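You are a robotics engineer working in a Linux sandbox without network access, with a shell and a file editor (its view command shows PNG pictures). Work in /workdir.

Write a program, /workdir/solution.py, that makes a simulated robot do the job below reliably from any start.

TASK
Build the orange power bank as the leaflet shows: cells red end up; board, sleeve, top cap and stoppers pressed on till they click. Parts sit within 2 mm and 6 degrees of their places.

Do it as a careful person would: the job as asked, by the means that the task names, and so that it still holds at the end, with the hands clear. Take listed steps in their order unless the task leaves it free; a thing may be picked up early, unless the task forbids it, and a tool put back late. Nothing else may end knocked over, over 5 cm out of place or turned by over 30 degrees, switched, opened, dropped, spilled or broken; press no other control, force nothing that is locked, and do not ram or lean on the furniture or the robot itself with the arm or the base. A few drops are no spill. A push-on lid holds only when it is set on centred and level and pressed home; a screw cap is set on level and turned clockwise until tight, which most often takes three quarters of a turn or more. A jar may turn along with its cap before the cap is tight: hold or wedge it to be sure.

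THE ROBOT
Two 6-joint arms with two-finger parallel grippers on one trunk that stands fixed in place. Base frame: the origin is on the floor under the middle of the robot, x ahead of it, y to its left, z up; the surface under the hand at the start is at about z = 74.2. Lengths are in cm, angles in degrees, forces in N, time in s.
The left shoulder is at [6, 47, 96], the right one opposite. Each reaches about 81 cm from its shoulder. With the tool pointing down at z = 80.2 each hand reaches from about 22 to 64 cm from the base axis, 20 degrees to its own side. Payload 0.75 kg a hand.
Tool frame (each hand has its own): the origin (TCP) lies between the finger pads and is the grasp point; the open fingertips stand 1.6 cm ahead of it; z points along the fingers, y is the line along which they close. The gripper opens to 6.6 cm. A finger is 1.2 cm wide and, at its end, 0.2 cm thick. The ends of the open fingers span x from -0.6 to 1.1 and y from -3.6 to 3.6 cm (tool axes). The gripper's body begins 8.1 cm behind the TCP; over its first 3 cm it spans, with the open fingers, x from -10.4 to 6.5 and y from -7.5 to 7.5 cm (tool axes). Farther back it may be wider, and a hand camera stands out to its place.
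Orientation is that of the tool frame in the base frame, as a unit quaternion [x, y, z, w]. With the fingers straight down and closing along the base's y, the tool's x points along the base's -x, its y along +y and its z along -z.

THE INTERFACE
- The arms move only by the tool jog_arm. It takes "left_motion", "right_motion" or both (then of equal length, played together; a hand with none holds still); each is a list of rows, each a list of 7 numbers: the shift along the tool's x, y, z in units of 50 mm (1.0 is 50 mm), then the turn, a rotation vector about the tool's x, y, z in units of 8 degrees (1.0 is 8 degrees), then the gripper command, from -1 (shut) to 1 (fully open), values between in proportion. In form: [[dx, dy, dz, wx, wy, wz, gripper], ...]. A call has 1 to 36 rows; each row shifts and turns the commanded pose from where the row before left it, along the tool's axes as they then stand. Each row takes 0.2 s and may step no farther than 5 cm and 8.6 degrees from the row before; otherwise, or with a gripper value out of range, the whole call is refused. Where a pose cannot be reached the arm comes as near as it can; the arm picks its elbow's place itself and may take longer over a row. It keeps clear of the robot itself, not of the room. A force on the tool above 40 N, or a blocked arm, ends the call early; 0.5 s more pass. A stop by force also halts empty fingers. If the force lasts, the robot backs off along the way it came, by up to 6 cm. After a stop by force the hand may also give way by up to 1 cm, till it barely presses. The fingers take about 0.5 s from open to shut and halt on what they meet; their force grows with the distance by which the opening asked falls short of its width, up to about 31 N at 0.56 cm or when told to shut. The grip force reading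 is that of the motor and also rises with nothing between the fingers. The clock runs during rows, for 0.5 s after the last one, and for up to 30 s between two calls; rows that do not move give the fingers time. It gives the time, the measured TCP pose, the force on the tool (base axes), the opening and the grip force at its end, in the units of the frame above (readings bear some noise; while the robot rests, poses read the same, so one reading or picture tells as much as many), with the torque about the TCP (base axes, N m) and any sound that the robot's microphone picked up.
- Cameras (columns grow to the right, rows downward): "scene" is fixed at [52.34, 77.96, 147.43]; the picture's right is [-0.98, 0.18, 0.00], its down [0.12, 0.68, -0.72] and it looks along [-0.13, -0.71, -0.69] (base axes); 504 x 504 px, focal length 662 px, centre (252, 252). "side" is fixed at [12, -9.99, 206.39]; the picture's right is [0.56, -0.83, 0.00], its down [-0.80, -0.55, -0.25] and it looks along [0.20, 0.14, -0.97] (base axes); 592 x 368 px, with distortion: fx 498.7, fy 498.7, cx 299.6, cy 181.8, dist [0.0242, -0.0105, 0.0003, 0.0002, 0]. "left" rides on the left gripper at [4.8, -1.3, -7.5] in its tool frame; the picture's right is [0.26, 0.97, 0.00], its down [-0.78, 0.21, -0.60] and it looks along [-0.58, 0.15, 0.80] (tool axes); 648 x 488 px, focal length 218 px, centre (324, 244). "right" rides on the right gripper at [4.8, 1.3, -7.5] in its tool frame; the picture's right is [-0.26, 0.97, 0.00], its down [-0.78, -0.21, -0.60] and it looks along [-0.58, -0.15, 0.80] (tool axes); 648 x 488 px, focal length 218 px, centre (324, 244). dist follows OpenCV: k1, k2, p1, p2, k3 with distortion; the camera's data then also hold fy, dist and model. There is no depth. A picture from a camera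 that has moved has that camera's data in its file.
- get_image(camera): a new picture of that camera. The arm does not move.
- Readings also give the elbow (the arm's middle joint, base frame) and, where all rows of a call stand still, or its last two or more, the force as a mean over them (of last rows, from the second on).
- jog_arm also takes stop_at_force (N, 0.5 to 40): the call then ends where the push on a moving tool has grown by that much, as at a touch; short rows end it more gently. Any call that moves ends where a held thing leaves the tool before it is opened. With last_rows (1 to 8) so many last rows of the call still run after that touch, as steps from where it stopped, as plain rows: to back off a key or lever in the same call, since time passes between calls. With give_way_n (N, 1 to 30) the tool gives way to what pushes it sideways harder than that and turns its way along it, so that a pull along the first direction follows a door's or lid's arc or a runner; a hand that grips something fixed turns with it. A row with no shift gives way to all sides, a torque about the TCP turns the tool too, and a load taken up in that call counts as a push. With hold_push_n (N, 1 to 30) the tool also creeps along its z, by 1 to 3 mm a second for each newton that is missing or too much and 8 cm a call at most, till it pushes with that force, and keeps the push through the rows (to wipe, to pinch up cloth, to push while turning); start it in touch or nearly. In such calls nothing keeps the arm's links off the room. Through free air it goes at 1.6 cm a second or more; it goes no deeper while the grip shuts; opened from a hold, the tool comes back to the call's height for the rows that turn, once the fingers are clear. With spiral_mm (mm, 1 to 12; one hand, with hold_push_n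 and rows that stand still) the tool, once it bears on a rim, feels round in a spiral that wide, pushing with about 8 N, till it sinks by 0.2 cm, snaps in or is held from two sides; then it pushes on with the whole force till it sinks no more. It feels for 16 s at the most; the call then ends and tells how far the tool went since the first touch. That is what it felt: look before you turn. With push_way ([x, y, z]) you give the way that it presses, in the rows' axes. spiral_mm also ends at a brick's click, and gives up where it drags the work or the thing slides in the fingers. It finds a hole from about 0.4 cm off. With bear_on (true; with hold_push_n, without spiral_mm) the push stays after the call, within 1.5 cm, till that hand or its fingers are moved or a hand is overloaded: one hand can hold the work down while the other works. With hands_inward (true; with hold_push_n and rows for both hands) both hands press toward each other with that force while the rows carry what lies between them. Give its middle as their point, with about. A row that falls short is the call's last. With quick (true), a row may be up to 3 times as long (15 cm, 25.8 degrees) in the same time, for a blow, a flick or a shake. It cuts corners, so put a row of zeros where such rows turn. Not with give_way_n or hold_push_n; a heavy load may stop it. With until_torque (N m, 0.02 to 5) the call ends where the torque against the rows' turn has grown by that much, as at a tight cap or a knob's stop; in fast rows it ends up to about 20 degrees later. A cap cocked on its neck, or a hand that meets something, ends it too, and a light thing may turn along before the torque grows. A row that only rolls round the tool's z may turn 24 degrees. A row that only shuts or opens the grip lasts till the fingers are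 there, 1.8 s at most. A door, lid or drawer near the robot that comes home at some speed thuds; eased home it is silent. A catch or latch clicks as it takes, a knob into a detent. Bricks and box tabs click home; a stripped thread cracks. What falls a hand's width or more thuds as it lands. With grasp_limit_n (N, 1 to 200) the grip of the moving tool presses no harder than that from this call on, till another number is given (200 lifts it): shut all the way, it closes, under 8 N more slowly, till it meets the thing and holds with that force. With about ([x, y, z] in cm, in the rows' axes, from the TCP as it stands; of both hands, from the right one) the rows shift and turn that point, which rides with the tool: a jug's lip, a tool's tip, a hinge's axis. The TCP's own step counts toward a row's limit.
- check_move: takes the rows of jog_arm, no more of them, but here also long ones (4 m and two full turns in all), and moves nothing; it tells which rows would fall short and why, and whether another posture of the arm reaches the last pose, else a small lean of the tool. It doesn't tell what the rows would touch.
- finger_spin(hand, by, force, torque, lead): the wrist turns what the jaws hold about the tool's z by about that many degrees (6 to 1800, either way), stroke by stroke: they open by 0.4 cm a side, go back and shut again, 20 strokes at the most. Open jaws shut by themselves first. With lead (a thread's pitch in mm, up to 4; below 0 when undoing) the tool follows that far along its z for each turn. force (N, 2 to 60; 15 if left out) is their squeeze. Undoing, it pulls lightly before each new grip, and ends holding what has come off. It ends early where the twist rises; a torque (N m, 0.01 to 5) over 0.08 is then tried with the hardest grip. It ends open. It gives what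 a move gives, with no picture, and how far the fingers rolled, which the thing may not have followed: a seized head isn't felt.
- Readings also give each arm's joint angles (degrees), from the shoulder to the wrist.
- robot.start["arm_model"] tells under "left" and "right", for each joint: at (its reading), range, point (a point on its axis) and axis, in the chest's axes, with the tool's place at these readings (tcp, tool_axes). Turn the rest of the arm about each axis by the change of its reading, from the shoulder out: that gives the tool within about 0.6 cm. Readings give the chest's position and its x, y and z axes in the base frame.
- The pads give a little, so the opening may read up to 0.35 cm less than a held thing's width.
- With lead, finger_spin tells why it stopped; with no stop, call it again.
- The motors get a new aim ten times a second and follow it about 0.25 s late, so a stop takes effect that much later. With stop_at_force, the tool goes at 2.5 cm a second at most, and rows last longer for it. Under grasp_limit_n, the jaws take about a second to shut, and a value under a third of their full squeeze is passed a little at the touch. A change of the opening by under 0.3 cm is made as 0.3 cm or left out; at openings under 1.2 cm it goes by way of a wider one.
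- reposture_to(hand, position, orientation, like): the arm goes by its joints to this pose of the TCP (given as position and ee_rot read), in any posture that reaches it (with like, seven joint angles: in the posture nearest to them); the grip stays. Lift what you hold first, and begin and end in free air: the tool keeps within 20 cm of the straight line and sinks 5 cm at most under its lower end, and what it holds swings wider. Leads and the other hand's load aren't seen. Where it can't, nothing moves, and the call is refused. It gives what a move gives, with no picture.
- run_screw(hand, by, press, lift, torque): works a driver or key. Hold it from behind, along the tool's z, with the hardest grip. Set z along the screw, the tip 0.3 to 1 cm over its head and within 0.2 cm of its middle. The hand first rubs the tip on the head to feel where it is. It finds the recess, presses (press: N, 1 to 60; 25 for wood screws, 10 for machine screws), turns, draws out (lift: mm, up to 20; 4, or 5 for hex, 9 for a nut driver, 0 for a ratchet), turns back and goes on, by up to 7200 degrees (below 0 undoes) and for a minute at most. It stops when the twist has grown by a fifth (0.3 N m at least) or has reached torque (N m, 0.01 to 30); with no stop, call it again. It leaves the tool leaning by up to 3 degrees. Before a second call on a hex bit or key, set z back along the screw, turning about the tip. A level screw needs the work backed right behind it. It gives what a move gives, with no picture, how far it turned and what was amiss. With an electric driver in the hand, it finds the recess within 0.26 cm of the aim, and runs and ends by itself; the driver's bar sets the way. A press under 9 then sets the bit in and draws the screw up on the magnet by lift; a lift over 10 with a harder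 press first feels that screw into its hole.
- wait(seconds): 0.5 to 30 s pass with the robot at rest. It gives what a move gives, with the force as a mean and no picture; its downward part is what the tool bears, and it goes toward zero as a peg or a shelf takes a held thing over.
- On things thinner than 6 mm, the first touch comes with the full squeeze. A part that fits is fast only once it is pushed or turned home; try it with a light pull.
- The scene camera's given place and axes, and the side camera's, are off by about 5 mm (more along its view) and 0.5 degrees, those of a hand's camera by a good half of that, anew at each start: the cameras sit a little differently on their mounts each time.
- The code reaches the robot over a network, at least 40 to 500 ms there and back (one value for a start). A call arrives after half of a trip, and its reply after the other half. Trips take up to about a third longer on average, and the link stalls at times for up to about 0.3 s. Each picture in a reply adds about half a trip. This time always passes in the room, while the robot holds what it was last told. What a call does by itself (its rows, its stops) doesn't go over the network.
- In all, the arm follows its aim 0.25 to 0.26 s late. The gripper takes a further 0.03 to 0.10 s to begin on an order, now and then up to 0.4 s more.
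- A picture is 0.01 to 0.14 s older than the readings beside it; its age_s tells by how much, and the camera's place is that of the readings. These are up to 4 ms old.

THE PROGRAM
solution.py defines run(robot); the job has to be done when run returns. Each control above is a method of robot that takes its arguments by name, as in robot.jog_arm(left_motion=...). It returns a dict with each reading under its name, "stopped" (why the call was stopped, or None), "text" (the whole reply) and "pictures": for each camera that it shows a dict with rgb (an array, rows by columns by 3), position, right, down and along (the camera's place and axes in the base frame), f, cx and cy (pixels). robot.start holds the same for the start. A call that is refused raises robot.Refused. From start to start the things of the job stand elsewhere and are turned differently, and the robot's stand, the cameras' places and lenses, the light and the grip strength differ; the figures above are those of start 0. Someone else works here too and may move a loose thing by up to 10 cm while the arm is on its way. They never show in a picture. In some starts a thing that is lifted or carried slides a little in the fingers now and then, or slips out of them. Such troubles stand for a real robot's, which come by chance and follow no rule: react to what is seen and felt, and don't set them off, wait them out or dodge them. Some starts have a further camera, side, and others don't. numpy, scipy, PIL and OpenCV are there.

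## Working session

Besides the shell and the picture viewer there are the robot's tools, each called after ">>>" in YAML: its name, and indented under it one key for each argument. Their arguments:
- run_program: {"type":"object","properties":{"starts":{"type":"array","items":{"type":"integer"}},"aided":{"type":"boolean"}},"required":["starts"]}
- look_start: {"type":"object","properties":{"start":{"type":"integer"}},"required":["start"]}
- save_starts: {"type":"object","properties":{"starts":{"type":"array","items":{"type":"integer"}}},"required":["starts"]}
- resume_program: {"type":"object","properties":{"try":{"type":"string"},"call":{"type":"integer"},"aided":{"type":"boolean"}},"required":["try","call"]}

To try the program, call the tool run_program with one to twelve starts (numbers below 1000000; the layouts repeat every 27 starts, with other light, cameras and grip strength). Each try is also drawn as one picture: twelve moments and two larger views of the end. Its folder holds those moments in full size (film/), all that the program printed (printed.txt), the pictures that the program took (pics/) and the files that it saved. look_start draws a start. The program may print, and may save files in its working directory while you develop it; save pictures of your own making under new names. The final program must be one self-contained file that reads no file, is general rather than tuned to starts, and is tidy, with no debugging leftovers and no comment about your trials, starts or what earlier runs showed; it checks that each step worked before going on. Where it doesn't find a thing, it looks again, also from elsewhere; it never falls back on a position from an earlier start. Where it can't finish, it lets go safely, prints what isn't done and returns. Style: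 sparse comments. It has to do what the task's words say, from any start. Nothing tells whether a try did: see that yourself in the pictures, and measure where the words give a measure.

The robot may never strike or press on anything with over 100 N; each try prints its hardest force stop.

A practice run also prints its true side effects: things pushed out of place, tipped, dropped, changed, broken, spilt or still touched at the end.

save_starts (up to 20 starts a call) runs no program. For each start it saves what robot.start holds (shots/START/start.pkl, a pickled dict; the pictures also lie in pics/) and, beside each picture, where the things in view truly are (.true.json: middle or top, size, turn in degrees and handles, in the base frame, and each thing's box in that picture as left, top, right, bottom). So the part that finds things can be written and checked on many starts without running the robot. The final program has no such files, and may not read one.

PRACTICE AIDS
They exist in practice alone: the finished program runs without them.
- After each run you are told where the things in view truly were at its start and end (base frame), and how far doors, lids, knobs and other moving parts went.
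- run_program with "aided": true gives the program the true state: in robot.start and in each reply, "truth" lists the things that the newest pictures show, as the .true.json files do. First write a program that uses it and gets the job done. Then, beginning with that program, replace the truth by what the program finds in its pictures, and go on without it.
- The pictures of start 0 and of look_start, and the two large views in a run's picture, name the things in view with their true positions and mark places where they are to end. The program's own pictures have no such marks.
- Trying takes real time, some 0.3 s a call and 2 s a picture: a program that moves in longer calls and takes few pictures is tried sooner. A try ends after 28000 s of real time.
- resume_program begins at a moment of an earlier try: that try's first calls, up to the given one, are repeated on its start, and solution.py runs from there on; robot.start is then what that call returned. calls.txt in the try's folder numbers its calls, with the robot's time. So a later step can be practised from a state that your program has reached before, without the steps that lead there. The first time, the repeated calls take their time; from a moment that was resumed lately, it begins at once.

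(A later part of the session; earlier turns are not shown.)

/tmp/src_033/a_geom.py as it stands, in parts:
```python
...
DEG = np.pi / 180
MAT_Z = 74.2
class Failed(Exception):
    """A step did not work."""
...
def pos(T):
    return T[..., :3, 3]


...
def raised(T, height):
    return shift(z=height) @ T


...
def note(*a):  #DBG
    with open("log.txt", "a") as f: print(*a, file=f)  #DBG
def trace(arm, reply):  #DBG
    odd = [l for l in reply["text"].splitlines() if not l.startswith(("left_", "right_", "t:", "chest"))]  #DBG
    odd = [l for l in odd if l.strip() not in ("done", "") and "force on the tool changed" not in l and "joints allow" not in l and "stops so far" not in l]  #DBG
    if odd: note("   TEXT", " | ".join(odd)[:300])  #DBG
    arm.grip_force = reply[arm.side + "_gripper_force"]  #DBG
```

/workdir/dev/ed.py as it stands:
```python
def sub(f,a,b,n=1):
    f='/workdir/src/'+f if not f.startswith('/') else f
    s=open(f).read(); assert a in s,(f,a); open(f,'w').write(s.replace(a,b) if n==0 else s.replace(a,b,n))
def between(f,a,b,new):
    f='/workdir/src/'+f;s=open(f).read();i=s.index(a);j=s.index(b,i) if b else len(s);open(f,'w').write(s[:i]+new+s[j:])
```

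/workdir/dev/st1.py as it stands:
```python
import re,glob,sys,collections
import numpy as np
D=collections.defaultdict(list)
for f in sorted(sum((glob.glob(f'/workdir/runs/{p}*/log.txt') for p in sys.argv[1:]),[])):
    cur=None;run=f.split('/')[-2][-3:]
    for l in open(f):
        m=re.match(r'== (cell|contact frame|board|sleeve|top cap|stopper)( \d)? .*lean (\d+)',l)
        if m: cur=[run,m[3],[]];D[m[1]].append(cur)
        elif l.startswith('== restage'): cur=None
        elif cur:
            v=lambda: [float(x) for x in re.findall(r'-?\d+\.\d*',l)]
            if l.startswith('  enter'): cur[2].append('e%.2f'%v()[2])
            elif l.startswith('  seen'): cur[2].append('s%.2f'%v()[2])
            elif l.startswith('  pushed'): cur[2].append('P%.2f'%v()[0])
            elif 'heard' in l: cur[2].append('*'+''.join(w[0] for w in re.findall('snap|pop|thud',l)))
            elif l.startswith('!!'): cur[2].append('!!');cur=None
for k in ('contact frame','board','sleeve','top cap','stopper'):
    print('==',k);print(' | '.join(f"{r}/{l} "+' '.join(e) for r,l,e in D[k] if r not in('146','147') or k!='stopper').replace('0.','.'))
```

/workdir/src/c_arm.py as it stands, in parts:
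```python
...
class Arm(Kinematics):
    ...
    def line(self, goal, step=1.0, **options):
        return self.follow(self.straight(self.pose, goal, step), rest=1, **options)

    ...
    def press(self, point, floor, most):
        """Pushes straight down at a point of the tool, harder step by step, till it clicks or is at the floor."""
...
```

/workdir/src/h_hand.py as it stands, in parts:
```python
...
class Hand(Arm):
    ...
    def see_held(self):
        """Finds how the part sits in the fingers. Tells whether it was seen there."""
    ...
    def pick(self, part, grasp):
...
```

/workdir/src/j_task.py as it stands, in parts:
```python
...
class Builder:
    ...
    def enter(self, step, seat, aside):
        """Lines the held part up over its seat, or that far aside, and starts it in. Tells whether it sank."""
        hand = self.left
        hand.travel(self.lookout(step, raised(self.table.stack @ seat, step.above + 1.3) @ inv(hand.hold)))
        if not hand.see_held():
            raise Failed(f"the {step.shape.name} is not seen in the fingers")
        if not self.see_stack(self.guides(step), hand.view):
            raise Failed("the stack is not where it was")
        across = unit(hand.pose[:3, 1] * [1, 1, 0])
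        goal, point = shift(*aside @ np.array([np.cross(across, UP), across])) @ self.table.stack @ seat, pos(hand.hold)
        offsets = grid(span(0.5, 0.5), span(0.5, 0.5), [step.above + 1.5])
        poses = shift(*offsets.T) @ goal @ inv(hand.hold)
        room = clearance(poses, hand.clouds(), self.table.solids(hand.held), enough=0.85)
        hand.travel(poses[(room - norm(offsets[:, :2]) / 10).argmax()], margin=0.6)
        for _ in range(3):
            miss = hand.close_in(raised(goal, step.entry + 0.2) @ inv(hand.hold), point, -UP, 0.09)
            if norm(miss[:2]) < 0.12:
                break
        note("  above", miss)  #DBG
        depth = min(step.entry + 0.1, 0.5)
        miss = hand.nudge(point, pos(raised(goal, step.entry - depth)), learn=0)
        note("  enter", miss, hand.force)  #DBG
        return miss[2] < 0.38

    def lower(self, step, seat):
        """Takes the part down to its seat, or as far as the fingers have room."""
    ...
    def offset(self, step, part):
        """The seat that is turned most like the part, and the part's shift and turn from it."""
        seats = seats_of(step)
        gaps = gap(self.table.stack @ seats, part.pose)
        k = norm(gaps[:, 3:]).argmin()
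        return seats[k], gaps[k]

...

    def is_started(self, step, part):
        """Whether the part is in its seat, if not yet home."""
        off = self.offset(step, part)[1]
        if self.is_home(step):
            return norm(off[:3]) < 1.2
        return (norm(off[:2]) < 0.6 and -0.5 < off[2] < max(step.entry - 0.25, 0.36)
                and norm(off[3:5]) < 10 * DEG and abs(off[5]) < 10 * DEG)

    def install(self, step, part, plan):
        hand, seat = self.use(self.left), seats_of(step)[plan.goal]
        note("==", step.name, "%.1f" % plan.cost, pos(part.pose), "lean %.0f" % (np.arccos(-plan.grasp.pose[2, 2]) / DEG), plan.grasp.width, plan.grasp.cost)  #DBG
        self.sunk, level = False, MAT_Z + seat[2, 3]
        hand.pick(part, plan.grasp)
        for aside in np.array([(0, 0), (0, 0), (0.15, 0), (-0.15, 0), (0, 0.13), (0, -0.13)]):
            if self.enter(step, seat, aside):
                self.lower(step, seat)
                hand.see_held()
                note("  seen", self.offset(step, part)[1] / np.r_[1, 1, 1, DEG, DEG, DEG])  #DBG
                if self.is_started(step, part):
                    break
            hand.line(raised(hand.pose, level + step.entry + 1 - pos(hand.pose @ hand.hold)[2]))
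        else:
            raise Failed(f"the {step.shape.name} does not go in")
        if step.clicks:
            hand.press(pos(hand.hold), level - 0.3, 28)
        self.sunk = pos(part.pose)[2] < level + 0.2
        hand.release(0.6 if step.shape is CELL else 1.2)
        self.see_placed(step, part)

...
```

```bash
cd /workdir && python - <<'E'
import sys; sys.path.insert(0,'dev')
from ed import *
sub('j_task.py','''"""Lines the held part up over its seat, or that far aside, and starts it in. Tells whether it sank."""''','''"""Lines the held part up over its seat, or that far aside, and starts it in. Tells how far short it stopped."""''')
sub('j_task.py',"        return miss[2] < 0.38\n","        return miss[2]\n")
sub('j_task.py','''    def is_started(self, step, part):
        """Whether the part is in its seat, if not yet home."""
        off = self.offset(step, part)[1]
''','''    def is_started(self, step, part, rise=0.0):
        """Whether the part is in its seat, if not yet home."""
        off = self.offset(step, part)[1] - rise * np.eye(6)[2]
''')
between('j_task.py','        self.sunk, level = False, MAT_Z + seat[2, 3]\n','        self.sunk = pos(part.pose)[2] < level + 0.2\n','''        self.sunk, level = False, MAT_Z + seat[2, 3]
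        hand.pick(part, plan.grasp)
        level += self.start_in(step, seat)
        if step.clicks:
            hand.press(pos(hand.hold), level - 0.3, 28)
''')
sub('j_task.py','''    def install(self, step, part, plan):
''','''    def start_in(self, step, seat):
        """Tries the held part on its seat and beside it till it goes in. Tells how much too high the arm reads there."""
        hand, rise = self.left, 0.0

        def draw_out():
            hand.line(raised(hand.pose, MAT_Z + seat[2, 3] + step.entry + 1 - pos(hand.pose @ hand.hold)[2]))

        for tries, aside in enumerate(np.array([(0, 0), (0, 0), (0.15, 0), (-0.15, 0), (0, 0.13), (0, -0.13)])):
            if tries == 1 and step.shape in (CAP, STOPPER):  # They sink in so little that the rim has to be felt.
                rise = np.clip(self.enter(step, seat, np.array([0.5, 0.5])) - 0.52, -0.05, 0.25)
                note("  rise %.2f" % rise)  #DBG
                draw_out()
            if self.enter(step, raised(seat, rise), aside) < 0.39:
                self.lower(step, raised(seat, rise))
                hand.see_held()
                note("  seen", self.offset(step, hand.held)[1] / np.r_[1, 1, 1, DEG, DEG, DEG])  #DBG
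                if self.is_started(step, hand.held, rise):
                    return rise
            draw_out()
        raise Failed(f"the {step.shape.name} does not go in")

    def install(self, step, part, plan):
''')
sub('j_task.py',"max(step.entry - 0.25, 0.36)","max(step.entry - 0.25, 0.38)")
sub('a_geom.py','''    if odd: note(''','''    if hasattr(arm, "aim"): open("lag.txt", "a").write("%s %s %s %s\\n" % (getattr(arm.robot, "n", 0), arm.side[0], (arm.ik(arm.aim) - arm.q) / DEG, pos(arm.aim)))  #DBG
    if odd: note(''')
E
sed -n 112,130p src/a_geom.py; python build.py dbg 8 1500
```

```text
def grid(*axes):
    return np.stack(np.meshgrid(*axes, indexing="ij"), -1).reshape(-1, len(axes))


def span(half, step):
    return np.arange(-round(half / step), round(half / step) + 1) * step


DOWN = turn(1, np.pi)
def note(*a):  #DBG
    with open("log.txt", "a") as f: print(*a, file=f)  #DBG
def trace(arm, reply):  #DBG
    odd = [l for l in reply["text"].splitlines() if not l.startswith(("left_", "right_", "t:", "chest"))]  #DBG
    odd = [l for l in odd if l.strip() not in ("done", "") and "force on the tool changed" not in l and "joints allow" not in l and "stops so far" not in l]  #DBG
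    if hasattr(arm, "aim"): open("lag.txt", "a").write("%s %s %s %s\n" % (getattr(arm.robot, "n", 0), arm.side[0], (arm.ik(arm.aim) - arm.q) / DEG, pos(arm.aim)))  #DBG
    if odd: note("   TEXT", " | ".join(odd)[:300])  #DBG
    arm.grip_force = reply[arm.side + "_gripper_force"]  #DBG
2386 lines
```

>>> run_program:
  starts: [144,146,147,150,151,152,153,154,155]
  aided: true

```text
start 144: the program ran to its end; ended at 1150 s after 599 calls; force stops 0; side effects: none; picture: runs/035_start144/film.png
truly, at the start (base frame, cm): cell carrier middle [35.0, 24.9, 75.4], turned -171.0 degrees; lithium cell middle [33.8, 39.0, 77.4], turned 94.0 degrees; lithium cell middle [53.0, 24.1, 77.4], turned -75.0 degrees; lithium cell middle [50.4, 31.1, 77.4], turned 77.0 degrees; lithium cell middle [34.3, 34.0, 77.4], turned -108.0 degrees; lithium cell middle [27.1, 21.3, 77.4], turned 103.0 degrees; lithium cell middle [31.5, 8.5, 77.4], turned 42.0 degrees; contact frame middle [51.9, 7.3, 74.8], turned 38.0 degrees; charger board middle [52.5, -2.4, 75.0], turned 170.0 degrees; case sleeve middle [39.5, -2.3, 76.8], turned -40.0 degrees; top cap middle [58.9, 40.8, 74.6], turned -81.0 degrees; dust stopper middle [53.9, 19.0, 74.8], turned -10.0 degrees; dust stopper middle [23.7, 34.4, 74.8], turned 16.0 degrees; upper cover middle [28.5, -14.0, 74.7], turned -90.0 degrees; back shell middle [45.5, -14.5, 75.1], turned -90.0 degrees; lower cover middle [28.5, -24.0, 74.7], turned -90.0 degrees
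truly, at the end (base frame, cm): cell carrier middle [35.1, 24.9, 75.4], turned -174.0 degrees; lithium cell middle [37.4, 24.1, 77.9], turned 66.0 degrees; lithium cell middle [37.2, 26.3, 77.9], turned -72.0 degrees; lithium cell middle [32.8, 25.8, 77.9], turned -73.0 degrees; lithium cell middle [33.1, 23.6, 77.9], turned -2.0 degrees; lithium cell middle [35.2, 23.8, 77.9], turned 50.0 degrees; lithium cell middle [35.0, 26.0, 77.9], turned 62.0 degrees; contact frame middle [35.1, 24.9, 81.3], turned 6.0 degrees; charger board middle [35.1, 24.9, 82.5], turned -174.0 degrees; case sleeve middle [35.1, 24.9, 79.1], turned -174.0 degrees; top cap middle [35.1, 24.9, 83.4], turned -174.0 degrees; dust stopper middle [33.1, 24.7, 84.0], turned 5.0 degrees; dust stopper middle [37.1, 25.2, 84.0], turned 6.0 degrees; speaker box middle [28.5, -37.0, 75.2], turned -90.0 degrees; camera window middle [28.0, -31.0, 75.1], turned -90.0 degrees; lower cover middle [28.5, -24.0, 74.7], turned -90.0 degrees
The power bank is built.
END calls 599 t 1150.3 cpu 264

start 146: the program ran to its end; ended at 906 s after 553 calls; force stops 0; side effects: none; picture: runs/035_start146/film.png
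truly, at the start (base frame, cm): cell carrier middle [55.5, 18.1, 75.4], turned -15.0 degrees; lithium cell middle [58.3, 46.4, 77.4], turned 176.0 degrees; lithium cell middle [63.2, 22.9, 77.4], turned -109.0 degrees; lithium cell middle [59.7, 28.6, 77.4], turned 40.0 degrees; lithium cell middle [41.3, 44.3, 77.4], turned -51.0 degrees; lithium cell middle [31.4, 25.7, 77.4], turned 143.0 degrees; lithium cell middle [35.8, 18.4, 77.4], turned 22.0 degrees; contact frame middle [40.2, 25.8, 74.8], turned -53.0 degrees; charger board middle [33.1, 8.9, 75.0], turned 81.0 degrees; case sleeve middle [55.0, 0.0, 76.8], turned -5.0 degrees; top cap middle [30.5, 18.9, 74.7], turned 90.0 degrees; dust stopper middle [38.7, 14.8, 74.8], turned 87.0 degrees; dust stopper middle [42.4, 12.7, 74.8], turned 3.0 degrees; upper cover middle [33.5, -9.0, 74.7], turned -90.0 degrees; lower cover middle [33.5, -19.0, 74.7], turned -90.0 degrees; back shell middle [50.5, -9.5, 75.1], turned -90.0 degrees
truly, at the end (base frame, cm): cell carrier middle [39.9, 36.0, 75.4], turned 9.0 degrees; lithium cell middle [39.7, 37.1, 77.9], turned -84.0 degrees; lithium cell middle [37.6, 36.8, 77.9], turned -59.0 degrees; lithium cell middle [41.9, 37.4, 77.9], turned 42.0 degrees; lithium cell middle [42.3, 35.3, 77.9], turned -47.0 degrees; lithium cell middle [37.9, 34.6, 77.9], turned -163.0 degrees; lithium cell middle [40.1, 34.9, 77.9], turned 61.0 degrees; contact frame middle [39.9, 36.0, 81.3], turned 9.0 degrees; charger board middle [39.9, 36.0, 82.5], turned 9.0 degrees; case sleeve middle [39.9, 36.0, 79.1], turned -171.0 degrees; top cap middle [39.9, 36.0, 83.4], turned -171.0 degrees; dust stopper middle [37.9, 35.7, 84.0], turned 5.0 degrees; dust stopper middle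 [41.9, 36.3, 84.0], turned 9.0 degrees; speaker box middle [33.5, -32.0, 75.2], turned -90.0 degrees; camera window middle [33.0, -26.0, 75.1], turned -90.0 degrees; lower cover middle [33.5, -19.0, 74.7], turned -90.0 degrees
The power bank is built.
END calls 553 t 906.0 cpu 160

start 147: the program ran to its end; ended at 977 s after 592 calls; force stops 0; side effects: none; picture: runs/035_start147/film.png
truly, at the start (base frame, cm): cell carrier middle [50.9, 15.5, 75.4], turned 19.0 degrees; lithium cell middle [56.2, 47.7, 77.4], turned -75.0 degrees; lithium cell middle [63.1, 21.4, 77.4], turned -39.0 degrees; lithium cell middle [49.8, 25.5, 77.4], turned 115.0 degrees; lithium cell middle [37.7, 39.8, 77.4], turned 160.0 degrees; lithium cell middle [31.3, 37.4, 77.4], turned 42.0 degrees; lithium cell middle [41.7, 19.3, 77.4], turned -9.0 degrees; contact frame middle [52.0, 3.9, 74.8], turned -85.0 degrees; charger board middle [38.9, 10.4, 75.0], turned -80.0 degrees; case sleeve middle [61.1, 5.8, 76.8], turned -90.0 degrees; top cap middle [46.4, 48.8, 74.7], turned 89.0 degrees; dust stopper middle [37.7, -2.7, 74.8], turned -139.0 degrees; dust stopper middle [44.7, 1.8, 74.8], turned 173.0 degrees; upper cover middle [33.5, -9.0, 74.7], turned -90.0 degrees; lower cover middle [33.5, -19.0, 74.7], turned -90.0 degrees; back shell middle [50.5, -9.5, 75.1], turned -90.0 degrees
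truly, at the end (base frame, cm): cell carrier middle [39.5, 29.0, 75.4], turned -180.0 degrees; lithium cell middle [41.7, 28.0, 77.9], turned -72.0 degrees; lithium cell middle [37.3, 30.1, 77.9], turned 18.0 degrees; lithium cell middle [37.3, 27.9, 77.9], turned -32.0 degrees; lithium cell middle [41.7, 30.1, 77.9], turned 33.0 degrees; lithium cell middle [39.5, 27.9, 77.9], turned 6.0 degrees; contact frame middle [39.5, 29.0, 81.3], turned 0.0 degrees; charger board middle [39.5, 29.0, 82.5], turned 180.0 degrees; case sleeve middle [39.5, 29.0, 79.1], turned -180.0 degrees; top cap middle [39.5, 29.0, 83.4], turned 0.0 degrees; dust stopper middle [41.5, 29.0, 84.0], turned -180.0 degrees; dust stopper middle [37.5, 29.0, 84.0], turned -179.0 degrees; speaker box middle [33.5, -32.0, 75.2], turned -90.0 degrees; camera window middle [33.0, -26.0, 75.1], turned -90.0 degrees; lower cover middle [33.5, -19.0, 74.7], turned -90.0 degrees; board cleaner bottle middle [20.0, 76.3, 103.4], turned 0.0 degrees
The power bank is built.
END calls 592 t 976.7 cpu 131

start 150: the program ran to its end; ended at 980 s after 621 calls; force stops 0; side effects: none; picture: runs/035_start150/film.png
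truly, at the start (base frame, cm): cell carrier middle [32.7, 8.7, 75.4], turned 60.0 degrees; lithium cell middle [48.8, 43.7, 77.4], turned 73.0 degrees; lithium cell middle [52.4, 35.3, 77.4], turned 110.0 degrees; lithium cell middle [42.0, -2.9, 77.4], turned 166.0 degrees; lithium cell middle [34.8, 43.0, 77.4], turned -24.0 degrees; lithium cell middle [36.0, 34.5, 77.4], turned 70.0 degrees; lithium cell middle [37.1, 20.5, 77.4], turned 58.0 degrees; contact frame middle [20.9, -0.6, 74.8], turned -169.0 degrees; charger board middle [48.8, 23.4, 75.0], turned 144.0 degrees; case sleeve middle [47.3, 3.3, 76.8], turned -95.0 degrees; top cap middle [22.7, 32.6, 74.7], turned -66.0 degrees; dust stopper middle [41.3, 20.5, 74.8], turned 45.0 degrees; dust stopper middle [33.1, 26.8, 74.8], turned 34.0 degrees; upper cover middle [23.5, -9.0, 74.7], turned -90.0 degrees; back shell middle [40.5, -9.5, 75.1], turned -90.0 degrees; lower cover middle [23.5, -19.0, 74.7], turned -90.0 degrees
truly, at the end (base frame, cm): cell carrier middle [46.7, 14.9, 75.4], turned 135.0 degrees; lithium cell middle [44.4, 15.7, 77.9], turned 32.0 degrees; lithium cell middle [49.0, 14.1, 77.9], turned 123.0 degrees; lithium cell middle [45.9, 17.2, 77.9], turned 146.0 degrees; lithium cell middle [47.5, 15.7, 77.9], turned 34.0 degrees; lithium cell middle [47.4, 12.6, 77.9], turned 39.0 degrees; lithium cell middle [45.9, 14.1, 77.9], turned 53.0 degrees; contact frame middle [46.7, 14.9, 81.3], turned 135.0 degrees; charger board middle [46.7, 14.9, 82.5], turned -45.0 degrees; case sleeve middle [46.7, 14.9, 79.1], turned -45.0 degrees; top cap middle [46.7, 14.9, 83.4], turned -45.0 degrees; dust stopper middle [45.2, 16.3, 84.0], turned 134.0 degrees; dust stopper middle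 [48.1, 13.5, 84.0], turned 135.0 degrees; speaker box middle [23.5, -32.0, 75.2], turned -90.0 degrees; camera window middle [23.0, -26.0, 75.1], turned -90.0 degrees; lower cover middle [23.5, -19.0, 74.7], turned -90.0 degrees
The power bank is built.
END calls 621 t 979.9 cpu 128

start 151: the program ran to its end; ended at 831 s after 455 calls; force stops 0; side effects: none; picture: runs/035_start151/film.png
truly, at the start (base frame, cm): cell carrier middle [38.7, 18.1, 75.4], turned 60.0 degrees; lithium cell middle [54.6, 28.7, 77.4], turned 137.0 degrees; lithium cell middle [45.8, 21.0, 77.4], turned -129.0 degrees; lithium cell middle [48.3, 9.2, 77.4], turned -73.0 degrees; lithium cell middle [43.7, 38.1, 77.4], turned -119.0 degrees; lithium cell middle [31.2, 29.8, 77.4], turned 3.0 degrees; lithium cell middle [45.9, -3.1, 77.4], turned -143.0 degrees; contact frame middle [54.8, 19.5, 74.8], turned 5.0 degrees; charger board middle [29.9, 22.1, 75.0], turned 15.0 degrees; case sleeve middle [55.0, -3.1, 76.8], turned -151.0 degrees; top cap middle [32.5, 39.8, 74.7], turned -177.0 degrees; dust stopper middle [33.9, 11.2, 74.8], turned 111.0 degrees; dust stopper middle [42.1, 1.9, 74.8], turned -36.0 degrees; upper cover middle [28.5, -14.0, 74.7], turned -90.0 degrees; lower cover middle [28.5, -24.0, 74.7], turned -90.0 degrees; back shell middle [45.5, -14.5, 75.1], turned -90.0 degrees
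truly, at the end (base frame, cm): cell carrier middle [25.7, 6.2, 75.4], turned 106.0 degrees; lithium cell middle [27.4, 4.4, 77.9], turned -134.0 degrees; lithium cell middle [24.7, 5.9, 77.9], turned 162.0 degrees; lithium cell middle [25.3, 3.8, 77.9], turned -37.0 degrees; lithium cell middle [26.2, 8.6, 77.9], turned 153.0 degrees; contact frame middle [25.7, 6.2, 81.3], turned -74.0 degrees; charger board middle [25.7, 6.2, 82.5], turned 105.0 degrees; case sleeve middle [25.7, 6.2, 79.1], turned 106.0 degrees; top cap middle [25.7, 6.2, 83.4], turned 106.0 degrees; dust stopper middle [25.2, 8.1, 84.0], turned 106.0 degrees; dust stopper middle [26.3, 4.3, 84.0], turned -74.0 degrees; speaker box middle [28.5, -37.0, 75.2], turned -90.0 degrees; camera window middle [28.0, -31.0, 75.1], turned -90.0 degrees; board cleaner bottle middle [15.0, 71.3, 103.4], turned 0.0 degrees; lower cover middle [28.5, -24.0, 74.7], turned -90.0 degrees; flex cable middle [40.0, -24.0, 74.8], turned -90.0 degrees
The power bank is built.
END calls 455 t 831.0 cpu 129

start 152: the program ran to its end; ended at 940 s after 534 calls; force stops 0; side effects: none; picture: runs/035_start152/film.png
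truly, at the start (base frame, cm): cell carrier middle [52.5, 6.3, 75.4], turned -178.0 degrees; lithium cell middle [36.6, 31.7, 77.4], turned 28.0 degrees; lithium cell middle [47.0, 29.5, 77.4], turned -50.0 degrees; lithium cell middle [57.3, -4.7, 77.4], turned 142.0 degrees; lithium cell middle [29.7, 41.7, 77.4], turned -63.0 degrees; lithium cell middle [29.9, 25.6, 77.4], turned -93.0 degrees; lithium cell middle [35.0, 22.7, 77.4], turned 90.0 degrees; contact frame middle [33.0, -6.0, 74.8], turned 178.0 degrees; charger board middle [27.7, 11.3, 75.4], turned 155.0 degrees; case sleeve middle [42.0, 14.3, 76.8], turned -176.0 degrees; top cap middle [29.9, 34.0, 74.7], turned -104.0 degrees; dust stopper middle [51.6, 16.3, 74.8], turned -140.0 degrees; dust stopper middle [57.0, 23.9, 74.8], turned 13.0 degrees; upper cover middle [28.5, -14.0, 74.7], turned -90.0 degrees; lower cover middle [28.5, -24.0, 74.7], turned -90.0 degrees; back shell middle [45.5, -14.5, 75.1], turned -90.0 degrees
truly, at the end (base frame, cm): cell carrier middle [51.9, 41.1, 75.4], turned -15.0 degrees; lithium cell middle [52.1, 42.1, 77.9], turned 130.0 degrees; lithium cell middle [50.0, 42.7, 77.9], turned -140.0 degrees; lithium cell middle [54.3, 41.6, 77.9], turned 19.0 degrees; lithium cell middle [53.7, 39.5, 77.9], turned -61.0 degrees; lithium cell middle [49.5, 40.6, 77.9], turned 131.0 degrees; contact frame middle [51.9, 41.1, 81.3], turned -15.0 degrees; charger board middle [51.9, 41.1, 82.5], turned 165.0 degrees; case sleeve middle [51.9, 41.1, 79.1], turned 165.0 degrees; top cap middle [51.9, 41.1, 83.4], turned -15.0 degrees; dust stopper middle [53.8, 40.6, 84.0], turned 165.0 degrees; dust stopper middle [49.9, 41.6, 84.0], turned 165.0 degrees; speaker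 box middle [28.5, -37.0, 75.2], turned -90.0 degrees; camera window middle [28.0, -31.0, 75.1], turned -90.0 degrees; lower cover middle [28.5, -24.0, 74.7], turned -90.0 degrees; board cleaner bottle middle [15.0, 71.3, 103.4], turned 0.0 degrees
The power bank is built.
END calls 534 t 939.5 cpu 151

start 153: the program ran to its end; ended at 1175 s after 716 calls; force stops 0; side effects: none; picture: runs/035_start153/film.png
truly, at the start (base frame, cm): cell carrier middle [54.4, 19.9, 75.4], turned -36.0 degrees; lithium cell middle [43.5, 43.2, 77.4], turned 60.0 degrees; lithium cell middle [54.4, 34.7, 77.4], turned 58.0 degrees; lithium cell middle [44.9, 0.5, 77.4], turned 3.0 degrees; lithium cell middle [34.9, 47.1, 77.4], turned 6.0 degrees; lithium cell middle [26.4, 41.6, 77.4], turned 134.0 degrees; lithium cell middle [40.4, 24.2, 77.4], turned -109.0 degrees; contact frame middle [25.7, 8.9, 74.8], turned 68.0 degrees; charger board middle [31.8, 22.1, 75.7], turned -5.0 degrees; case sleeve middle [38.1, 9.8, 76.8], turned 22.0 degrees; top cap middle [34.1, 34.8, 74.7], turned -107.0 degrees; dust stopper middle [32.4, 0.7, 74.8], turned 90.0 degrees; dust stopper middle [50.2, 6.4, 74.8], turned -103.0 degrees; upper cover middle [28.5, -9.0, 74.7], turned -90.0 degrees; back shell middle [45.5, -9.5, 75.1], turned -90.0 degrees; flex cable middle [40.0, -19.0, 74.8], turned -90.0 degrees
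truly, at the end (base frame, cm): cell carrier middle [55.3, 43.9, 75.4], turned -93.0 degrees; lithium cell middle [54.2, 41.7, 77.9], turned -33.0 degrees; lithium cell middle [56.5, 43.8, 77.9], turned 54.0 degrees; lithium cell middle [56.5, 46.0, 77.9], turned -88.0 degrees; lithium cell middle [54.3, 43.9, 77.9], turned 9.0 degrees; lithium cell middle [56.4, 41.6, 77.9], turned -104.0 degrees; lithium cell middle [54.4, 46.1, 77.9], turned 9.0 degrees; contact frame middle [55.4, 43.9, 81.3], turned -93.0 degrees; charger board middle [55.4, 43.9, 82.5], turned 86.0 degrees; case sleeve middle [55.3, 43.9, 79.1], turned -93.0 degrees; top cap middle [55.3, 43.9, 83.4], turned -93.0 degrees; dust stopper middle [55.2, 41.9, 84.0], turned 83.0 degrees; dust stopper middle [55.4, 45.9, 84.0], turned 87.0 degrees; speaker box middle [28.5, -32.0, 75.2], turned -90.0 degrees; camera window middle [28.0, -26.0, 75.1], turned -90.0 degrees; lower cover middle [28.5, -19.0, 74.7], turned -90.0 degrees
The power bank is built.
END calls 716 t 1175.4 cpu 206

start 154: the program ran to its end; ended at 875 s after 442 calls; force stops 0; side effects: none; picture: runs/035_start154/film.png
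truly, at the start (base frame, cm): cell carrier middle [40.9, 18.7, 75.4], turned 175.0 degrees; lithium cell middle [43.5, 39.7, 77.4], turned 118.0 degrees; lithium cell middle [47.0, 29.5, 77.4], turned -50.0 degrees; lithium cell middle [58.3, 21.6, 77.4], turned 135.0 degrees; lithium cell middle [28.7, 42.5, 77.4], turned 44.0 degrees; lithium cell middle [32.4, 26.0, 77.4], turned 148.0 degrees; lithium cell middle [28.1, 17.2, 77.4], turned 124.0 degrees; contact frame middle [41.2, -5.2, 74.8], turned -98.0 degrees; charger board middle [37.9, 4.2, 75.0], turned -82.0 degrees; case sleeve middle [51.1, -0.9, 76.8], turned 86.0 degrees; top cap middle [54.6, 31.5, 74.7], turned 6.0 degrees; dust stopper middle [30.1, 22.2, 74.8], turned -52.0 degrees; dust stopper middle [52.4, 25.2, 74.8], turned -102.0 degrees; upper cover middle [28.5, -14.0, 74.7], turned -90.0 degrees; back shell middle [45.5, -14.5, 75.1], turned -90.0 degrees; flex cable middle [40.0, -24.0, 74.8], turned -90.0 degrees
truly, at the end (base frame, cm): cell carrier middle [41.3, 18.4, 75.4], turned 176.0 degrees; lithium cell middle [43.4, 17.2, 77.9], turned 117.0 degrees; lithium cell middle [41.2, 17.3, 77.9], turned -61.0 degrees; lithium cell middle [39.2, 19.6, 77.9], turned 74.0 degrees; lithium cell middle [43.5, 19.3, 77.9], turned -173.0 degrees; lithium cell middle [39.0, 17.4, 77.9], turned 5.0 degrees; lithium cell middle [41.4, 19.5, 77.9], turned -93.0 degrees; contact frame middle [41.3, 18.4, 81.3], turned -4.0 degrees; charger board middle [41.3, 18.4, 82.5], turned 176.0 degrees; case sleeve middle [41.3, 18.4, 79.1], turned 176.0 degrees; top cap middle [41.3, 18.4, 83.4], turned -4.0 degrees; dust stopper middle [39.3, 18.5, 84.0], turned -4.0 degrees; dust stopper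 middle [43.3, 18.2, 84.0], turned 176.0 degrees; speaker box middle [28.5, -37.0, 75.2], turned -90.0 degrees; camera window middle [28.0, -31.0, 75.1], turned -90.0 degrees; board cleaner cap middle [15.0, 71.3, 111.6], turned 0.0 degrees
The power bank is built.
END calls 442 t 875.0 cpu 144

start 155: the program ran to its end; ended at 1233 s after 626 calls; force stops 0; side effects: none; picture: runs/035_start155/film.png
truly, at the start (base frame, cm): cell carrier middle [37.9, 17.4, 75.4], turned 165.0 degrees; lithium cell middle [53.1, 33.8, 77.4], turned -33.0 degrees; lithium cell middle [47.0, 29.5, 77.4], turned -50.0 degrees; lithium cell middle [41.7, 8.3, 77.4], turned 118.0 degrees; lithium cell middle [37.7, 31.9, 77.4], turned -108.0 degrees; lithium cell middle [36.9, 24.4, 77.4], turned 43.0 degrees; lithium cell middle [32.3, 4.3, 77.4], turned 126.0 degrees; contact frame middle [54.3, 18.6, 74.8], turned -56.0 degrees; charger board middle [42.6, -1.7, 75.0], turned -165.0 degrees; case sleeve middle [50.9, 6.6, 76.8], turned 179.0 degrees; top cap middle [29.2, 39.2, 74.7], turned -131.0 degrees; dust stopper middle [27.1, 26.8, 74.8], turned -16.0 degrees; dust stopper middle [34.2, -1.0, 74.8], turned 87.0 degrees; upper cover middle [28.5, -14.0, 74.7], turned -90.0 degrees; back shell middle [45.5, -14.5, 75.1], turned -90.0 degrees; flex cable middle [40.0, -24.0, 74.8], turned -90.0 degrees
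truly, at the end (base frame, cm): cell carrier middle [27.0, 4.6, 75.4], turned 150.0 degrees; lithium cell middle [29.4, 4.4, 77.9], turned -87.0 degrees; lithium cell middle [27.5, 5.5, 77.9], turned 26.0 degrees; lithium cell middle [24.5, 4.8, 77.9], turned -41.0 degrees; lithium cell middle [25.6, 6.6, 77.9], turned 139.0 degrees; lithium cell middle [28.3, 2.6, 77.9], turned 49.0 degrees; lithium cell middle [26.4, 3.6, 77.9], turned 120.0 degrees; contact frame middle [27.0, 4.6, 81.3], turned -30.0 degrees; case sleeve middle [27.0, 4.6, 79.1], turned -30.0 degrees; top cap middle [27.0, 4.6, 83.4], turned 150.0 degrees; dust stopper middle [28.7, 3.6, 84.0], turned -30.0 degrees; dust stopper middle [25.2, 5.6, 84.0], turned 150.0 degrees; speaker box middle [28.5, -37.0, 75.2], turned -90.0 degrees; camera window middle [28.0, -31.0, 75.1], turned -90.0 degrees; lower cover middle [28.5, -24.0, 74.7], turned -90.0 degrees; board cleaner cap middle [15.0, 71.3, 111.6], turned 0.0 degrees
The power bank is built.
END calls 626 t 1232.7 cpu 206
```

```bash
cd /workdir; ./sm 035; python dev/st1.py 035; grep -H rise runs/035*/log.txt
```

```text
--- runs/035_start144
44:== cell 1 0.8 [30.76 8.38 74.2 ] lean 0 1.8 0.0
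48: TEXT stopped in row 5 (left hand): the held thing left the tool
49:!! cell 1 the cell did not come up with the hand
109:== cell 1 0.8 [30.43 8.23 74.18] lean 0 1.8 0.0
207:== restage frame left 14.6 [51.29 7.1 74.2 ] -> [45.65 15.2 74.2 ] [0. 0. 1.] lean 12 skew -20
227:== restage board right 15.7 [51.93 -2.59 74.23] -> [24.65 3.2 74.2 ] [0. 0. 1.] lean 18 skew 0
229:== restage board right 15.8 [51.93 -2.59 74.23] -> [24.65 3.2 74.2 ] [0. 0. 1.] lean 18 skew 0
254:== restage sleeve left 15.3 [43.5 8.05 76.86] -> [42.65 12.2 74.2 ] [0. 0. 1.] lean 32 skew 0
--- runs/035_start146
35:== restage carrier left 9.8 [56.82 19.48 74.2 ] -> [39.05 36.8 74.2 ] [0. 0. 1.] lean 0 skew 0
105:== cell 5 4.6 [60.78 30.06 74.2 ] lean 12 1.8 0.0
118:!! cell 5 the cell is not seen in the fingers
136:== cell 5 4.5 [46.56 20.14 74.21] lean 6 1.8 0.0
173:== restage frame left 5.4 [41.26 26.88 74.21] -> [45.05 21.8 74.2 ] [0. 0. 1.] lean 0 skew 0
211:== restage sleeve right 29.9 [56.87 5.57 76.8 ] -> [48.05 5.3 74.2 ] [0. 0. 1.] lean 32 skew 0
213:== restage sleeve right 29.2 [56.87 5.57 76.8 ] -> [48.05 5.3 74.2 ] [0. 0. 1.] lean 32 skew 0
--- runs/035_start147
37:== restage carrier left 5.8 [51.11 15.9 74.2 ] -> [38. 30.05 74.2 ] [0. 0. 1.] lean 6 skew 0
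160:== restage frame left 12.2 [52.34 4.17 74.2 ] -> [47. 18.05 74.2 ] [0. 0. 1.] lean 30 skew 0
199:== restage sleeve left 14.2 [65.81 6.2 76.82] -> [47. 16.55 74.2 ] [0. 0. 1.] lean 45 skew 0
--- runs/035_start150
35:== restage carrier left 15.4 [31.82 8.01 74.2 ] -> [44.75 14.75 74.2 ] [0. 0. 1.] lean 0 skew 0
145:== restage frame left 6.8 [19.85 -1.11 74.19] -> [32.75 7.25 74.2 ] [0. 0. 1.] lean 12 skew 0
187:== restage sleeve left 14.4 [50.67 1.85 76.81] -> [35.75 4.25 74.2 ] [0. 0. 1.] lean 52 skew 0
195:== sleeve 3.6 [35.76 4.18 74.23] lean 0 5.2 0.0
200: TEXT stopped in row 7 (left hand): the held thing left the tool
201:!! sleeve the arm was stopped on its way
209:== restage sleeve left 38.7 [37.25 4.25 76.79] -> [34.25 17.6 76.8 ] [0. 1. 0.] lean 32 skew 0
217:== restage sleeve left 15.9 [34.38 17.48 76.87] -> [34.25 10.25 74.2 ] [0. 0. 1.] lean 32 skew 0
245:== restage cap left 15.0 [22.12 32.12 74.2 ] -> [49.25 43.25 74.2 ] [0. 0. 1.] lean 24 skew 10
--- runs/035_start151
35:== restage carrier left 12.2 [39.11 18.02 74.21] -> [26. 6.65 74.2 ] [0. 0. 1.] lean 0 skew 0
178:== restage sleeve left 15.8 [57.54 -7.2 76.8 ] -> [44. 12.65 74.2 ] [0. 0. 1.] lean 32 skew 0
--- runs/035_start152
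42:== restage carrier left 16.5 [53.04 5.94 74.2 ] -> [51.35 41. 74.2 ] [0. 0. 1.] lean 12 skew 0
141:== restage cell right 13.9 [57.77 -5.11 74.2 ] -> [27.35 3.5 74.2 ] [0. 0. 1.] lean 24 skew 0
143:== restage cell right 14.1 [57.77 -5.11 74.2 ] -> [27.35 3.5 74.2 ] [0. 0. 1.] lean 24 skew 0
202:== restage sleeve left 13.6 [42.81 9.64 76.81] -> [42.35 12.5 74.2 ] [0. 0. 1.] lean 32 skew 0
--- runs/035_start153
41:== restage carrier left 11.9 [55.62 20.37 74.2 ] -> [56. 44.75 74.2 ] [0. 0. 1.] lean 6 skew 0
45:!! carrier the fingers missed the carrier
61:== restage carrier left 12.9 [55.63 20.36 74.29] -> [56. 44.75 74.2 ] [0. 0. 1.] lean 18 skew 0
131:== cell 5 4.9 [27.25 41.97 74.2 ] lean 6 1.8 0.0
136:!! cell 5 the cell did not come up with the hand
150:== cell 5 4.5 [39.51 22.26 74.22] lean 6 1.8 0.0
190:== cell 6 5.1 [57.05 47.11 75.78] lean 6 1.8 0.0
195:!! cell 6 the fingers missed the cell
229:== contact frame 3.6 [26.78 9.05 74.19] lean 0 4.7 0.0
269:== restage sleeve left 35.0 [43.42 19.44 76.84] -> [46.18 21.52 76.8 ] [0. 1. 0.] lean 32 skew 0
277:== restage sleeve left 12.1 [46.31 21.38 76.89] -> [44. 17.75 74.2 ] [0. 0. 1.] lean 45 skew 0
--- runs/035_start154
137:== contact frame 10.0 [42.63 -5.06 74.17] lean 24 4.7 0.0
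139:!! contact frame the frame is not where it was
149:== contact frame 4.2 [37.31 -3.27 74.16] lean 6 4.7 0.0
181:== restage sleeve left 39.1 [48.2 -0.4 76.81] -> [31.1 36.05 76.8 ] [0. 1. 0.] lean 32 skew 0
189:== restage sleeve left 14.1 [31.24 36. 76.92] -> [31.1 31.7 74.2] [0. 0. 1.] lean 38 skew 0
--- runs/035_start155
40:== restage carrier left 13.6 [39.24 19.21 74.2 ] -> [27.95 7.25 74.2 ] [0. 0. 1.] lean 6 skew 0
129:== cell 6 4.4 [38.38 33.8 74.2 ] lean 6 1.8 0.0
135:!! cell 6 the cell is not seen in the fingers
148:== cell 6 4.3 [41.55 14.87 74.21] lean 6 1.8 0.0
198:== restage sleeve left 13.0 [52.8 4.53 76.79] -> [42.95 14.75 74.2 ] [0. 0. 1.] lean 45 skew 0
256:== stopper 2 5.4 [36.24 0.54 74.16] lean 12 1.0 0.0
261:!! stopper 2 the stopper is not seen in the fingers
273:== stopper 2 2.4 [41.64 14.48 74.16] lean 0 1.8 0.0
306:!! stopper 2 the stopper does not go in
318:== stopper 2 2.3 [41.35 14.86 74.16] lean 0 1.8 0.0
== contact frame
144/0 e.11 s.11 | 146/0 e.16 s.14 | 147/0 e.18 s.15 | 150/0 e.05 s-.01 | 151/6 e.04 s.02 | 152/6 e.18 s.14 | 153/0 e.29 s.27 P.36 P.37 | 154/24 !! | 154/6 e.19 s.08 | 155/12 e.11 s.12
== board
144/0 e.24 s.15 *s | 146/0 e.30 s.23 *s | 147/0 e.36 s.24 *s | 150/0 e.27 s.14 *s | 151/0 e.28 s.16 *s | 152/0 e.30 s.20 *s | 153/0 e.32 s.25 *s | 154/0 e.24 s.15 *s | 155/6 e.21 s.21 *s
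== sleeve
144/0 e-.04 s1.48 P.50 *s P.15 | 146/6 e.13 s.26 *s | 147/0 e.12 s.39 *s | 150/0 !! | 150/0 e.48 e.01 s.22 *s | 151/0 e-.02 s.15 *s | 152/0 e-.01 s.26 *s | 153/0 e.13 s.38 *s | 154/0 e.04 s.20 *s | 155/0 e.01 s.25 *s
== top cap
144/0 e.25 s.20 *s | 146/0 e.65 e.67 e.14 s.24 *s | 147/0 e.29 s.24 *s P.58 | 150/0 e.19 s.13 *s | 151/0 e.17 s.13 *s | 152/0 e.30 s.21 *s | 153/0 e.67 e.73 e.13 s.29 *s P.45 | 154/0 e.22 s.17 *s | 155/0 e.27 s.20 *s
== stopper
144/0 e.48 e.58 e.15 s.18 *s | 144/12 e.50 e.47 e.12 s.02 P.27 *s P.17 | 150/0 e1.10 e1.44 e1.20 e.40 e.38 s.53 *s | 150/6 e.14 s.13 *s | 151/6 e.15 s.18 *s | 151/18 e.28 s.35 P.20 *s P.08 | 152/0 e.35 s.43 e.76 e.20 s.52 *s P.26 | 152/0 e.37 s.29 *s | 153/0 e.28 s.28 P.55 *s P.40 | 153/6 e.26 s.31 | 153/0 e.64 e.71 e.07 s.22 *s | 154/6 e.12 s.06 *s | 154/6 e.17 s.18 *s | 155/6 e.18 s.17 *s | 155/12 !! | 155/0 e.52 e.61 e.46 e.51 e.61 e.51 e.49 !! | 155/0 e.62 e.59 e.56 e.58 e.20 s.31 *s
runs/035_start144/log.txt:  rise 0.06
runs/035_start144/log.txt:  rise -0.05
runs/035_start146/log.txt:  rise 0.15
runs/035_start147/log.txt:  rise -0.05
runs/035_start150/log.txt:  rise 0.25
runs/035_start152/log.txt:  rise 0.24
runs/035_start153/log.txt:  rise 0.21
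runs/035_start153/log.txt:  rise 0.19
runs/035_start155/log.txt:  rise 0.09
runs/035_start155/log.txt:  rise 0.07
```

```bash
cd /workdir && python - <<'E'
import re,glob,numpy as np
np.set_printoptions(precision=2,suppress=True,linewidth=150)
for f in sorted(glob.glob('runs/035*/lag.txt')):
    R=np.array([[float(x) for x in re.findall(r'-?\d+\.?\d*(?:e-?\d+)?',l.replace(' l ',' '))] for l in open(f) if ' l ' in l and 'nan' not in l])
    print(f[9:17],' '.join('%5.2f/%5.2f'%tuple(np.median(R[k:k+45,2:4],0)) for k in range(0,len(R)-20,45)))
E
```

```text
start144 -0.50/-0.15 -0.42/-0.56 -0.49/-0.74 -0.69/-0.29 -0.77/-0.19 -0.80/-0.09 -0.35/-0.34 -0.63/-0.04 -0.32/-0.40 -0.69/-0.30
start146 -0.61/ 0.01 -0.35/ 0.05 -0.31/-0.23 -0.51/-0.47 -0.25/-0.58 -0.20/-0.50 -0.23/-0.28 -0.40/-0.41 -0.36/-0.41
start147 -0.58/-0.28 -0.54/-0.43 -0.53/-0.16 -0.59/-0.18 -0.28/-0.32 -0.23/-0.48 -0.41/-0.54 -0.29/-0.57 -0.65/-0.42 -0.48/-0.40 -0.20/-0.36
start150 -0.45/-0.13 -0.49/-0.45 -0.69/-0.24 -0.81/ 0.12 -0.70/ 0.12 -0.69/-0.24 -0.47/-0.25 -0.62/-0.15 -0.13/ 0.75  0.07/ 1.14 -0.82/ 0.71
start151 -0.39/-0.18 -0.45/-0.10 -0.61/-0.44 -0.66/-0.18 -0.90/ 0.01 -0.75/-0.12 -0.93/ 0.11 -0.92/ 0.48
start152 -0.77/-0.23 -0.44/-0.33 -0.59/-0.24 -0.64/-0.12 -0.46/ 0.02 -0.67/ 0.03 -0.73/ 0.24 -0.31/-0.31 -0.58/-0.46
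start153 -0.65/-0.19 -0.43/ 0.03 -0.61/ 0.11 -0.84/ 0.47 -1.08/ 0.92 -1.00/ 0.86 -1.01/ 0.98 -1.06/ 0.99 -1.12/ 0.89 -1.19/ 1.31 -1.14/ 1.24 -0.41/-0.19 -0.45/-0.29
start154 -0.38/-0.25 -0.56/-0.29 -0.41/-0.28 -0.46/-0.38 -0.14/-0.58 -0.16/-0.49 -0.34/-0.21 -0.25/-0.13
start155 -0.44/-0.14 -0.54/-0.08 -0.42/-0.05 -0.46/ 0.19 -0.39/-0.42 -0.50/-0.72 -0.31/-0.39 -0.59/-0.53 -0.49/-0.68 -0.64/-0.50 -0.36/-0.67
```

```bash
cd /workdir && cat src/b_kin.py | sed -n 1,104p; sed -n 1,75p src/a_geom.py | grep -A12 -E "^def (twist|untwist|gap|blend)"; grep reposture runs/035_start153/calls.txt runs/035_start150/calls.txt
```

```text
from a_geom import *  #DEV


# ---------------------------------------------------------------- kinematics

JOINTS = [0, 1, 3, 4, 5, 6]
STAND, LINKS, PLACE = slice(18, 21), slice(21, 23), [0, 18, 19, 20, 23, 24]


class Kinematics:
    """One arm: its nominal model, and the errors between its readings and its true place."""

    def __init__(self, start, side):
        model = start["arm_model"][side]
        points = np.array(model["point"])[JOINTS]
        axes = np.array(model["axis"])[JOINTS]
        at = np.array(model["at"])[JOINTS] * DEG
        self.limits = np.array(model["range"])[JOINTS] * DEG
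        self.sense = np.sign(axes[0, 2])
        self.shoulder = points[1] + np.round(start["chest position"], 1)
        upper = points[2] - points[1]
        self.crank = np.arctan2(np.cross(axes[1], [0, 0, 1]) @ upper, upper[2]) - at[1]
        self.links = norm(np.array([upper, points[4] - points[2]]))
        self.hand = norm(model["tcp"] - points[4])
        self.trim = np.eye(4)
        tool = Rotation.from_matrix(np.array(model["tool_axes"]).T).as_matrix()
        self.trim[:3, :3] = self.fk(at)[:3, :3].T @ tool
        s = self.sense
        axes = [[-0.2560 * s, -0.7757, -0.5768], [0.9667, -0.2054 * s, -0.1527 * s], [0, -0.5968, 0.8024]]
        self.nominal_mount = make_pose([4.825, 1.285 * s, -7.428], Rotation.from_matrix(axes).as_matrix())
        self.set_errors(np.zeros(len(ERROR_SPREAD)))

    def frames(self, q, stretch=0):
        q, links = np.asarray(q, float), self.links + stretch
        base = shift(*self.shoulder) @ turn(2, self.sense * q[..., 0])
        upper = base @ turn(1, q[..., 1] + self.crank)
        elbow = upper @ shift(z=links[0]) @ turn(1, q[..., 2] - self.crank)
        fore = elbow @ shift(z=links[1]) @ turn(2, self.sense * q[..., 3])
        wrist = fore @ turn(1, q[..., 4])
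        tool = wrist @ turn(2, self.sense * q[..., 5]) @ shift(z=self.hand) @ self.trim
        return base, upper, elbow, fore, wrist, tool

    def fk(self, q, stretch=0):
        return self.frames(q, stretch)[-1]

    def jacobian(self, q):
        frames = self.frames(q)
        axes = np.stack([F[..., :3, k] * (self.sense if k == 2 else 1)
                         for F, k in zip(frames, (2, 1, 1, 2, 1, 2))], -2)
        levers = np.stack([pos(frames[-1]) - pos(F) for F in frames], -2)
        return np.swapaxes(np.concatenate([np.cross(axes, levers), axes], -1), -1, -2)

    def ik(self, T, stretch=0):
        """Joint angles with the elbow up; NaN where the pose is out of reach."""
        T = T @ inv(self.trim)
        upper, fore = self.links + stretch
        d = pos(T) - self.hand * T[..., :3, 2] - self.shoulder
        azimuth = np.arctan2(d[..., 1], d[..., 0])
        c = (norm(d) ** 2 - upper ** 2 - fore ** 2) / (2 * upper * fore)
        bend = np.where(np.abs(c) <= 1, np.arccos(np.clip(c, -1, 1)), np.nan)
        lean = (np.arctan2(norm(d[..., :2]), d[..., 2])
                - np.arctan2(fore * np.sin(bend), upper + fore * np.cos(bend)))
        M = np.swapaxes(turn(2, azimuth) @ turn(1, lean + bend), -1, -2) @ T
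        return np.stack([self.sense * azimuth, lean - self.crank, bend + self.crank,
                         self.sense * np.arctan2(M[..., 1, 2], M[..., 0, 2]),
                         np.arccos(np.clip(M[..., 2, 2], -1, 1)),
                         self.sense * np.arctan2(M[..., 2, 1], -M[..., 2, 0])], -1)

    def gravity(self, q):
        """Rough torques (N m) of the arm's own weight on its joints."""
        _, upper, elbow, _, wrist, tool = self.frames(q)
        J = self.jacobian(q)
        masses = ((2, 8.0, (pos(upper) + pos(elbow)) / 2), (3, 7.0, (pos(elbow) + pos(wrist)) / 2),
                  (6, 8.0, pos(tool @ shift(-1.2, 0, -12))))
        torque = np.zeros(np.shape(q))
        for joints, weight, centre in masses:
            lever = (centre - pos(tool))[..., None]
            rise = J[..., 2, :] + J[..., 3, :] * lever[..., 1, :] - J[..., 4, :] * lever[..., 0, :]
            torque[..., :joints] -= weight * rise[..., :joints] / 100
        return torque

    def set_errors(self, errors):
        self.errors = errors
        self.mount = shift(*errors[12:15]) @ self.nominal_mount @ twist(np.r_[0, 0, 0, errors[15:18]])
        self.stand = shift(*self.shoulder) @ twist(np.r_[errors[23:], errors[STAND], 0]) @ shift(*-self.shoulder)

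    def slack(self, q):
        return self.errors[:6] + self.errors[6:12] * self.gravity(q)

    def true_pose(self, q):
        return self.stand @ self.fk(q + self.slack(q), self.errors[LINKS])

    def readings_for(self, T):
        q = self.ik(inv(self.stand) @ T, self.errors[LINKS])
        return q - self.slack(q - self.errors[:6])


ERROR_SPREAD = np.concatenate([
    np.array([0.7, 0.7, 0.7, 2.5, 2.5, 2.5]) * DEG,      # joint offsets
    np.array([0.001, 0.04, 0.06, 0.2, 0.3, 0.001]) * DEG,  # joint give per N m
    [0.2, 0.2, 0.2], np.array([0.3, 0.3, 0.3]) * DEG,      # the camera on its mount
    [0.4, 0.7 * DEG, 0.7 * DEG],                           # height and tilt of the shoulder
    [0.15, 0.15],                                          # lengths of the links
    [0.4, 0.4]])                                           # place of the shoulder
def twist(v):
    """Pose(s) from a shift and a rotation vector."""
    v = np.asarray(v, float)
    R = Rotation.from_rotvec(v[..., 3:].reshape(-1, 3)).as_matrix()
    return make_pose(v[..., :3], R.reshape(v.shape[:-1] + (3, 3)))


def untwist(T):
    w = Rotation.from_matrix(T[..., :3, :3].reshape(-1, 3, 3)).as_rotvec()
    return np.concatenate([T[..., :3, 3], w.reshape(T.shape[:-2] + (3,))], -1)


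def inv(T):
    R = np.swapaxes(T[..., :3, :3], -1, -2)
    return make_pose(-(R @ T[..., :3, 3:])[..., 0], R)


def apply(T, points):
    return np.atleast_2d(points) @ np.swapaxes(T[..., :3, :3], -1, -2) + T[..., None, :3, 3]
runs/035_start153/calls.txt:2 4.0 s reposture_to
runs/035_start153/calls.txt:597 1007.0 s reposture_to
runs/035_start153/calls.txt:621 1042.7 s reposture_to
runs/035_start153/calls.txt:623 1045.1 s reposture_to
runs/035_start153/calls.txt:652 1092.3 s reposture_to
runs/035_start150/calls.txt:2 3.8 s reposture_to
runs/035_start150/calls.txt:345 591.9 s reposture_to
```

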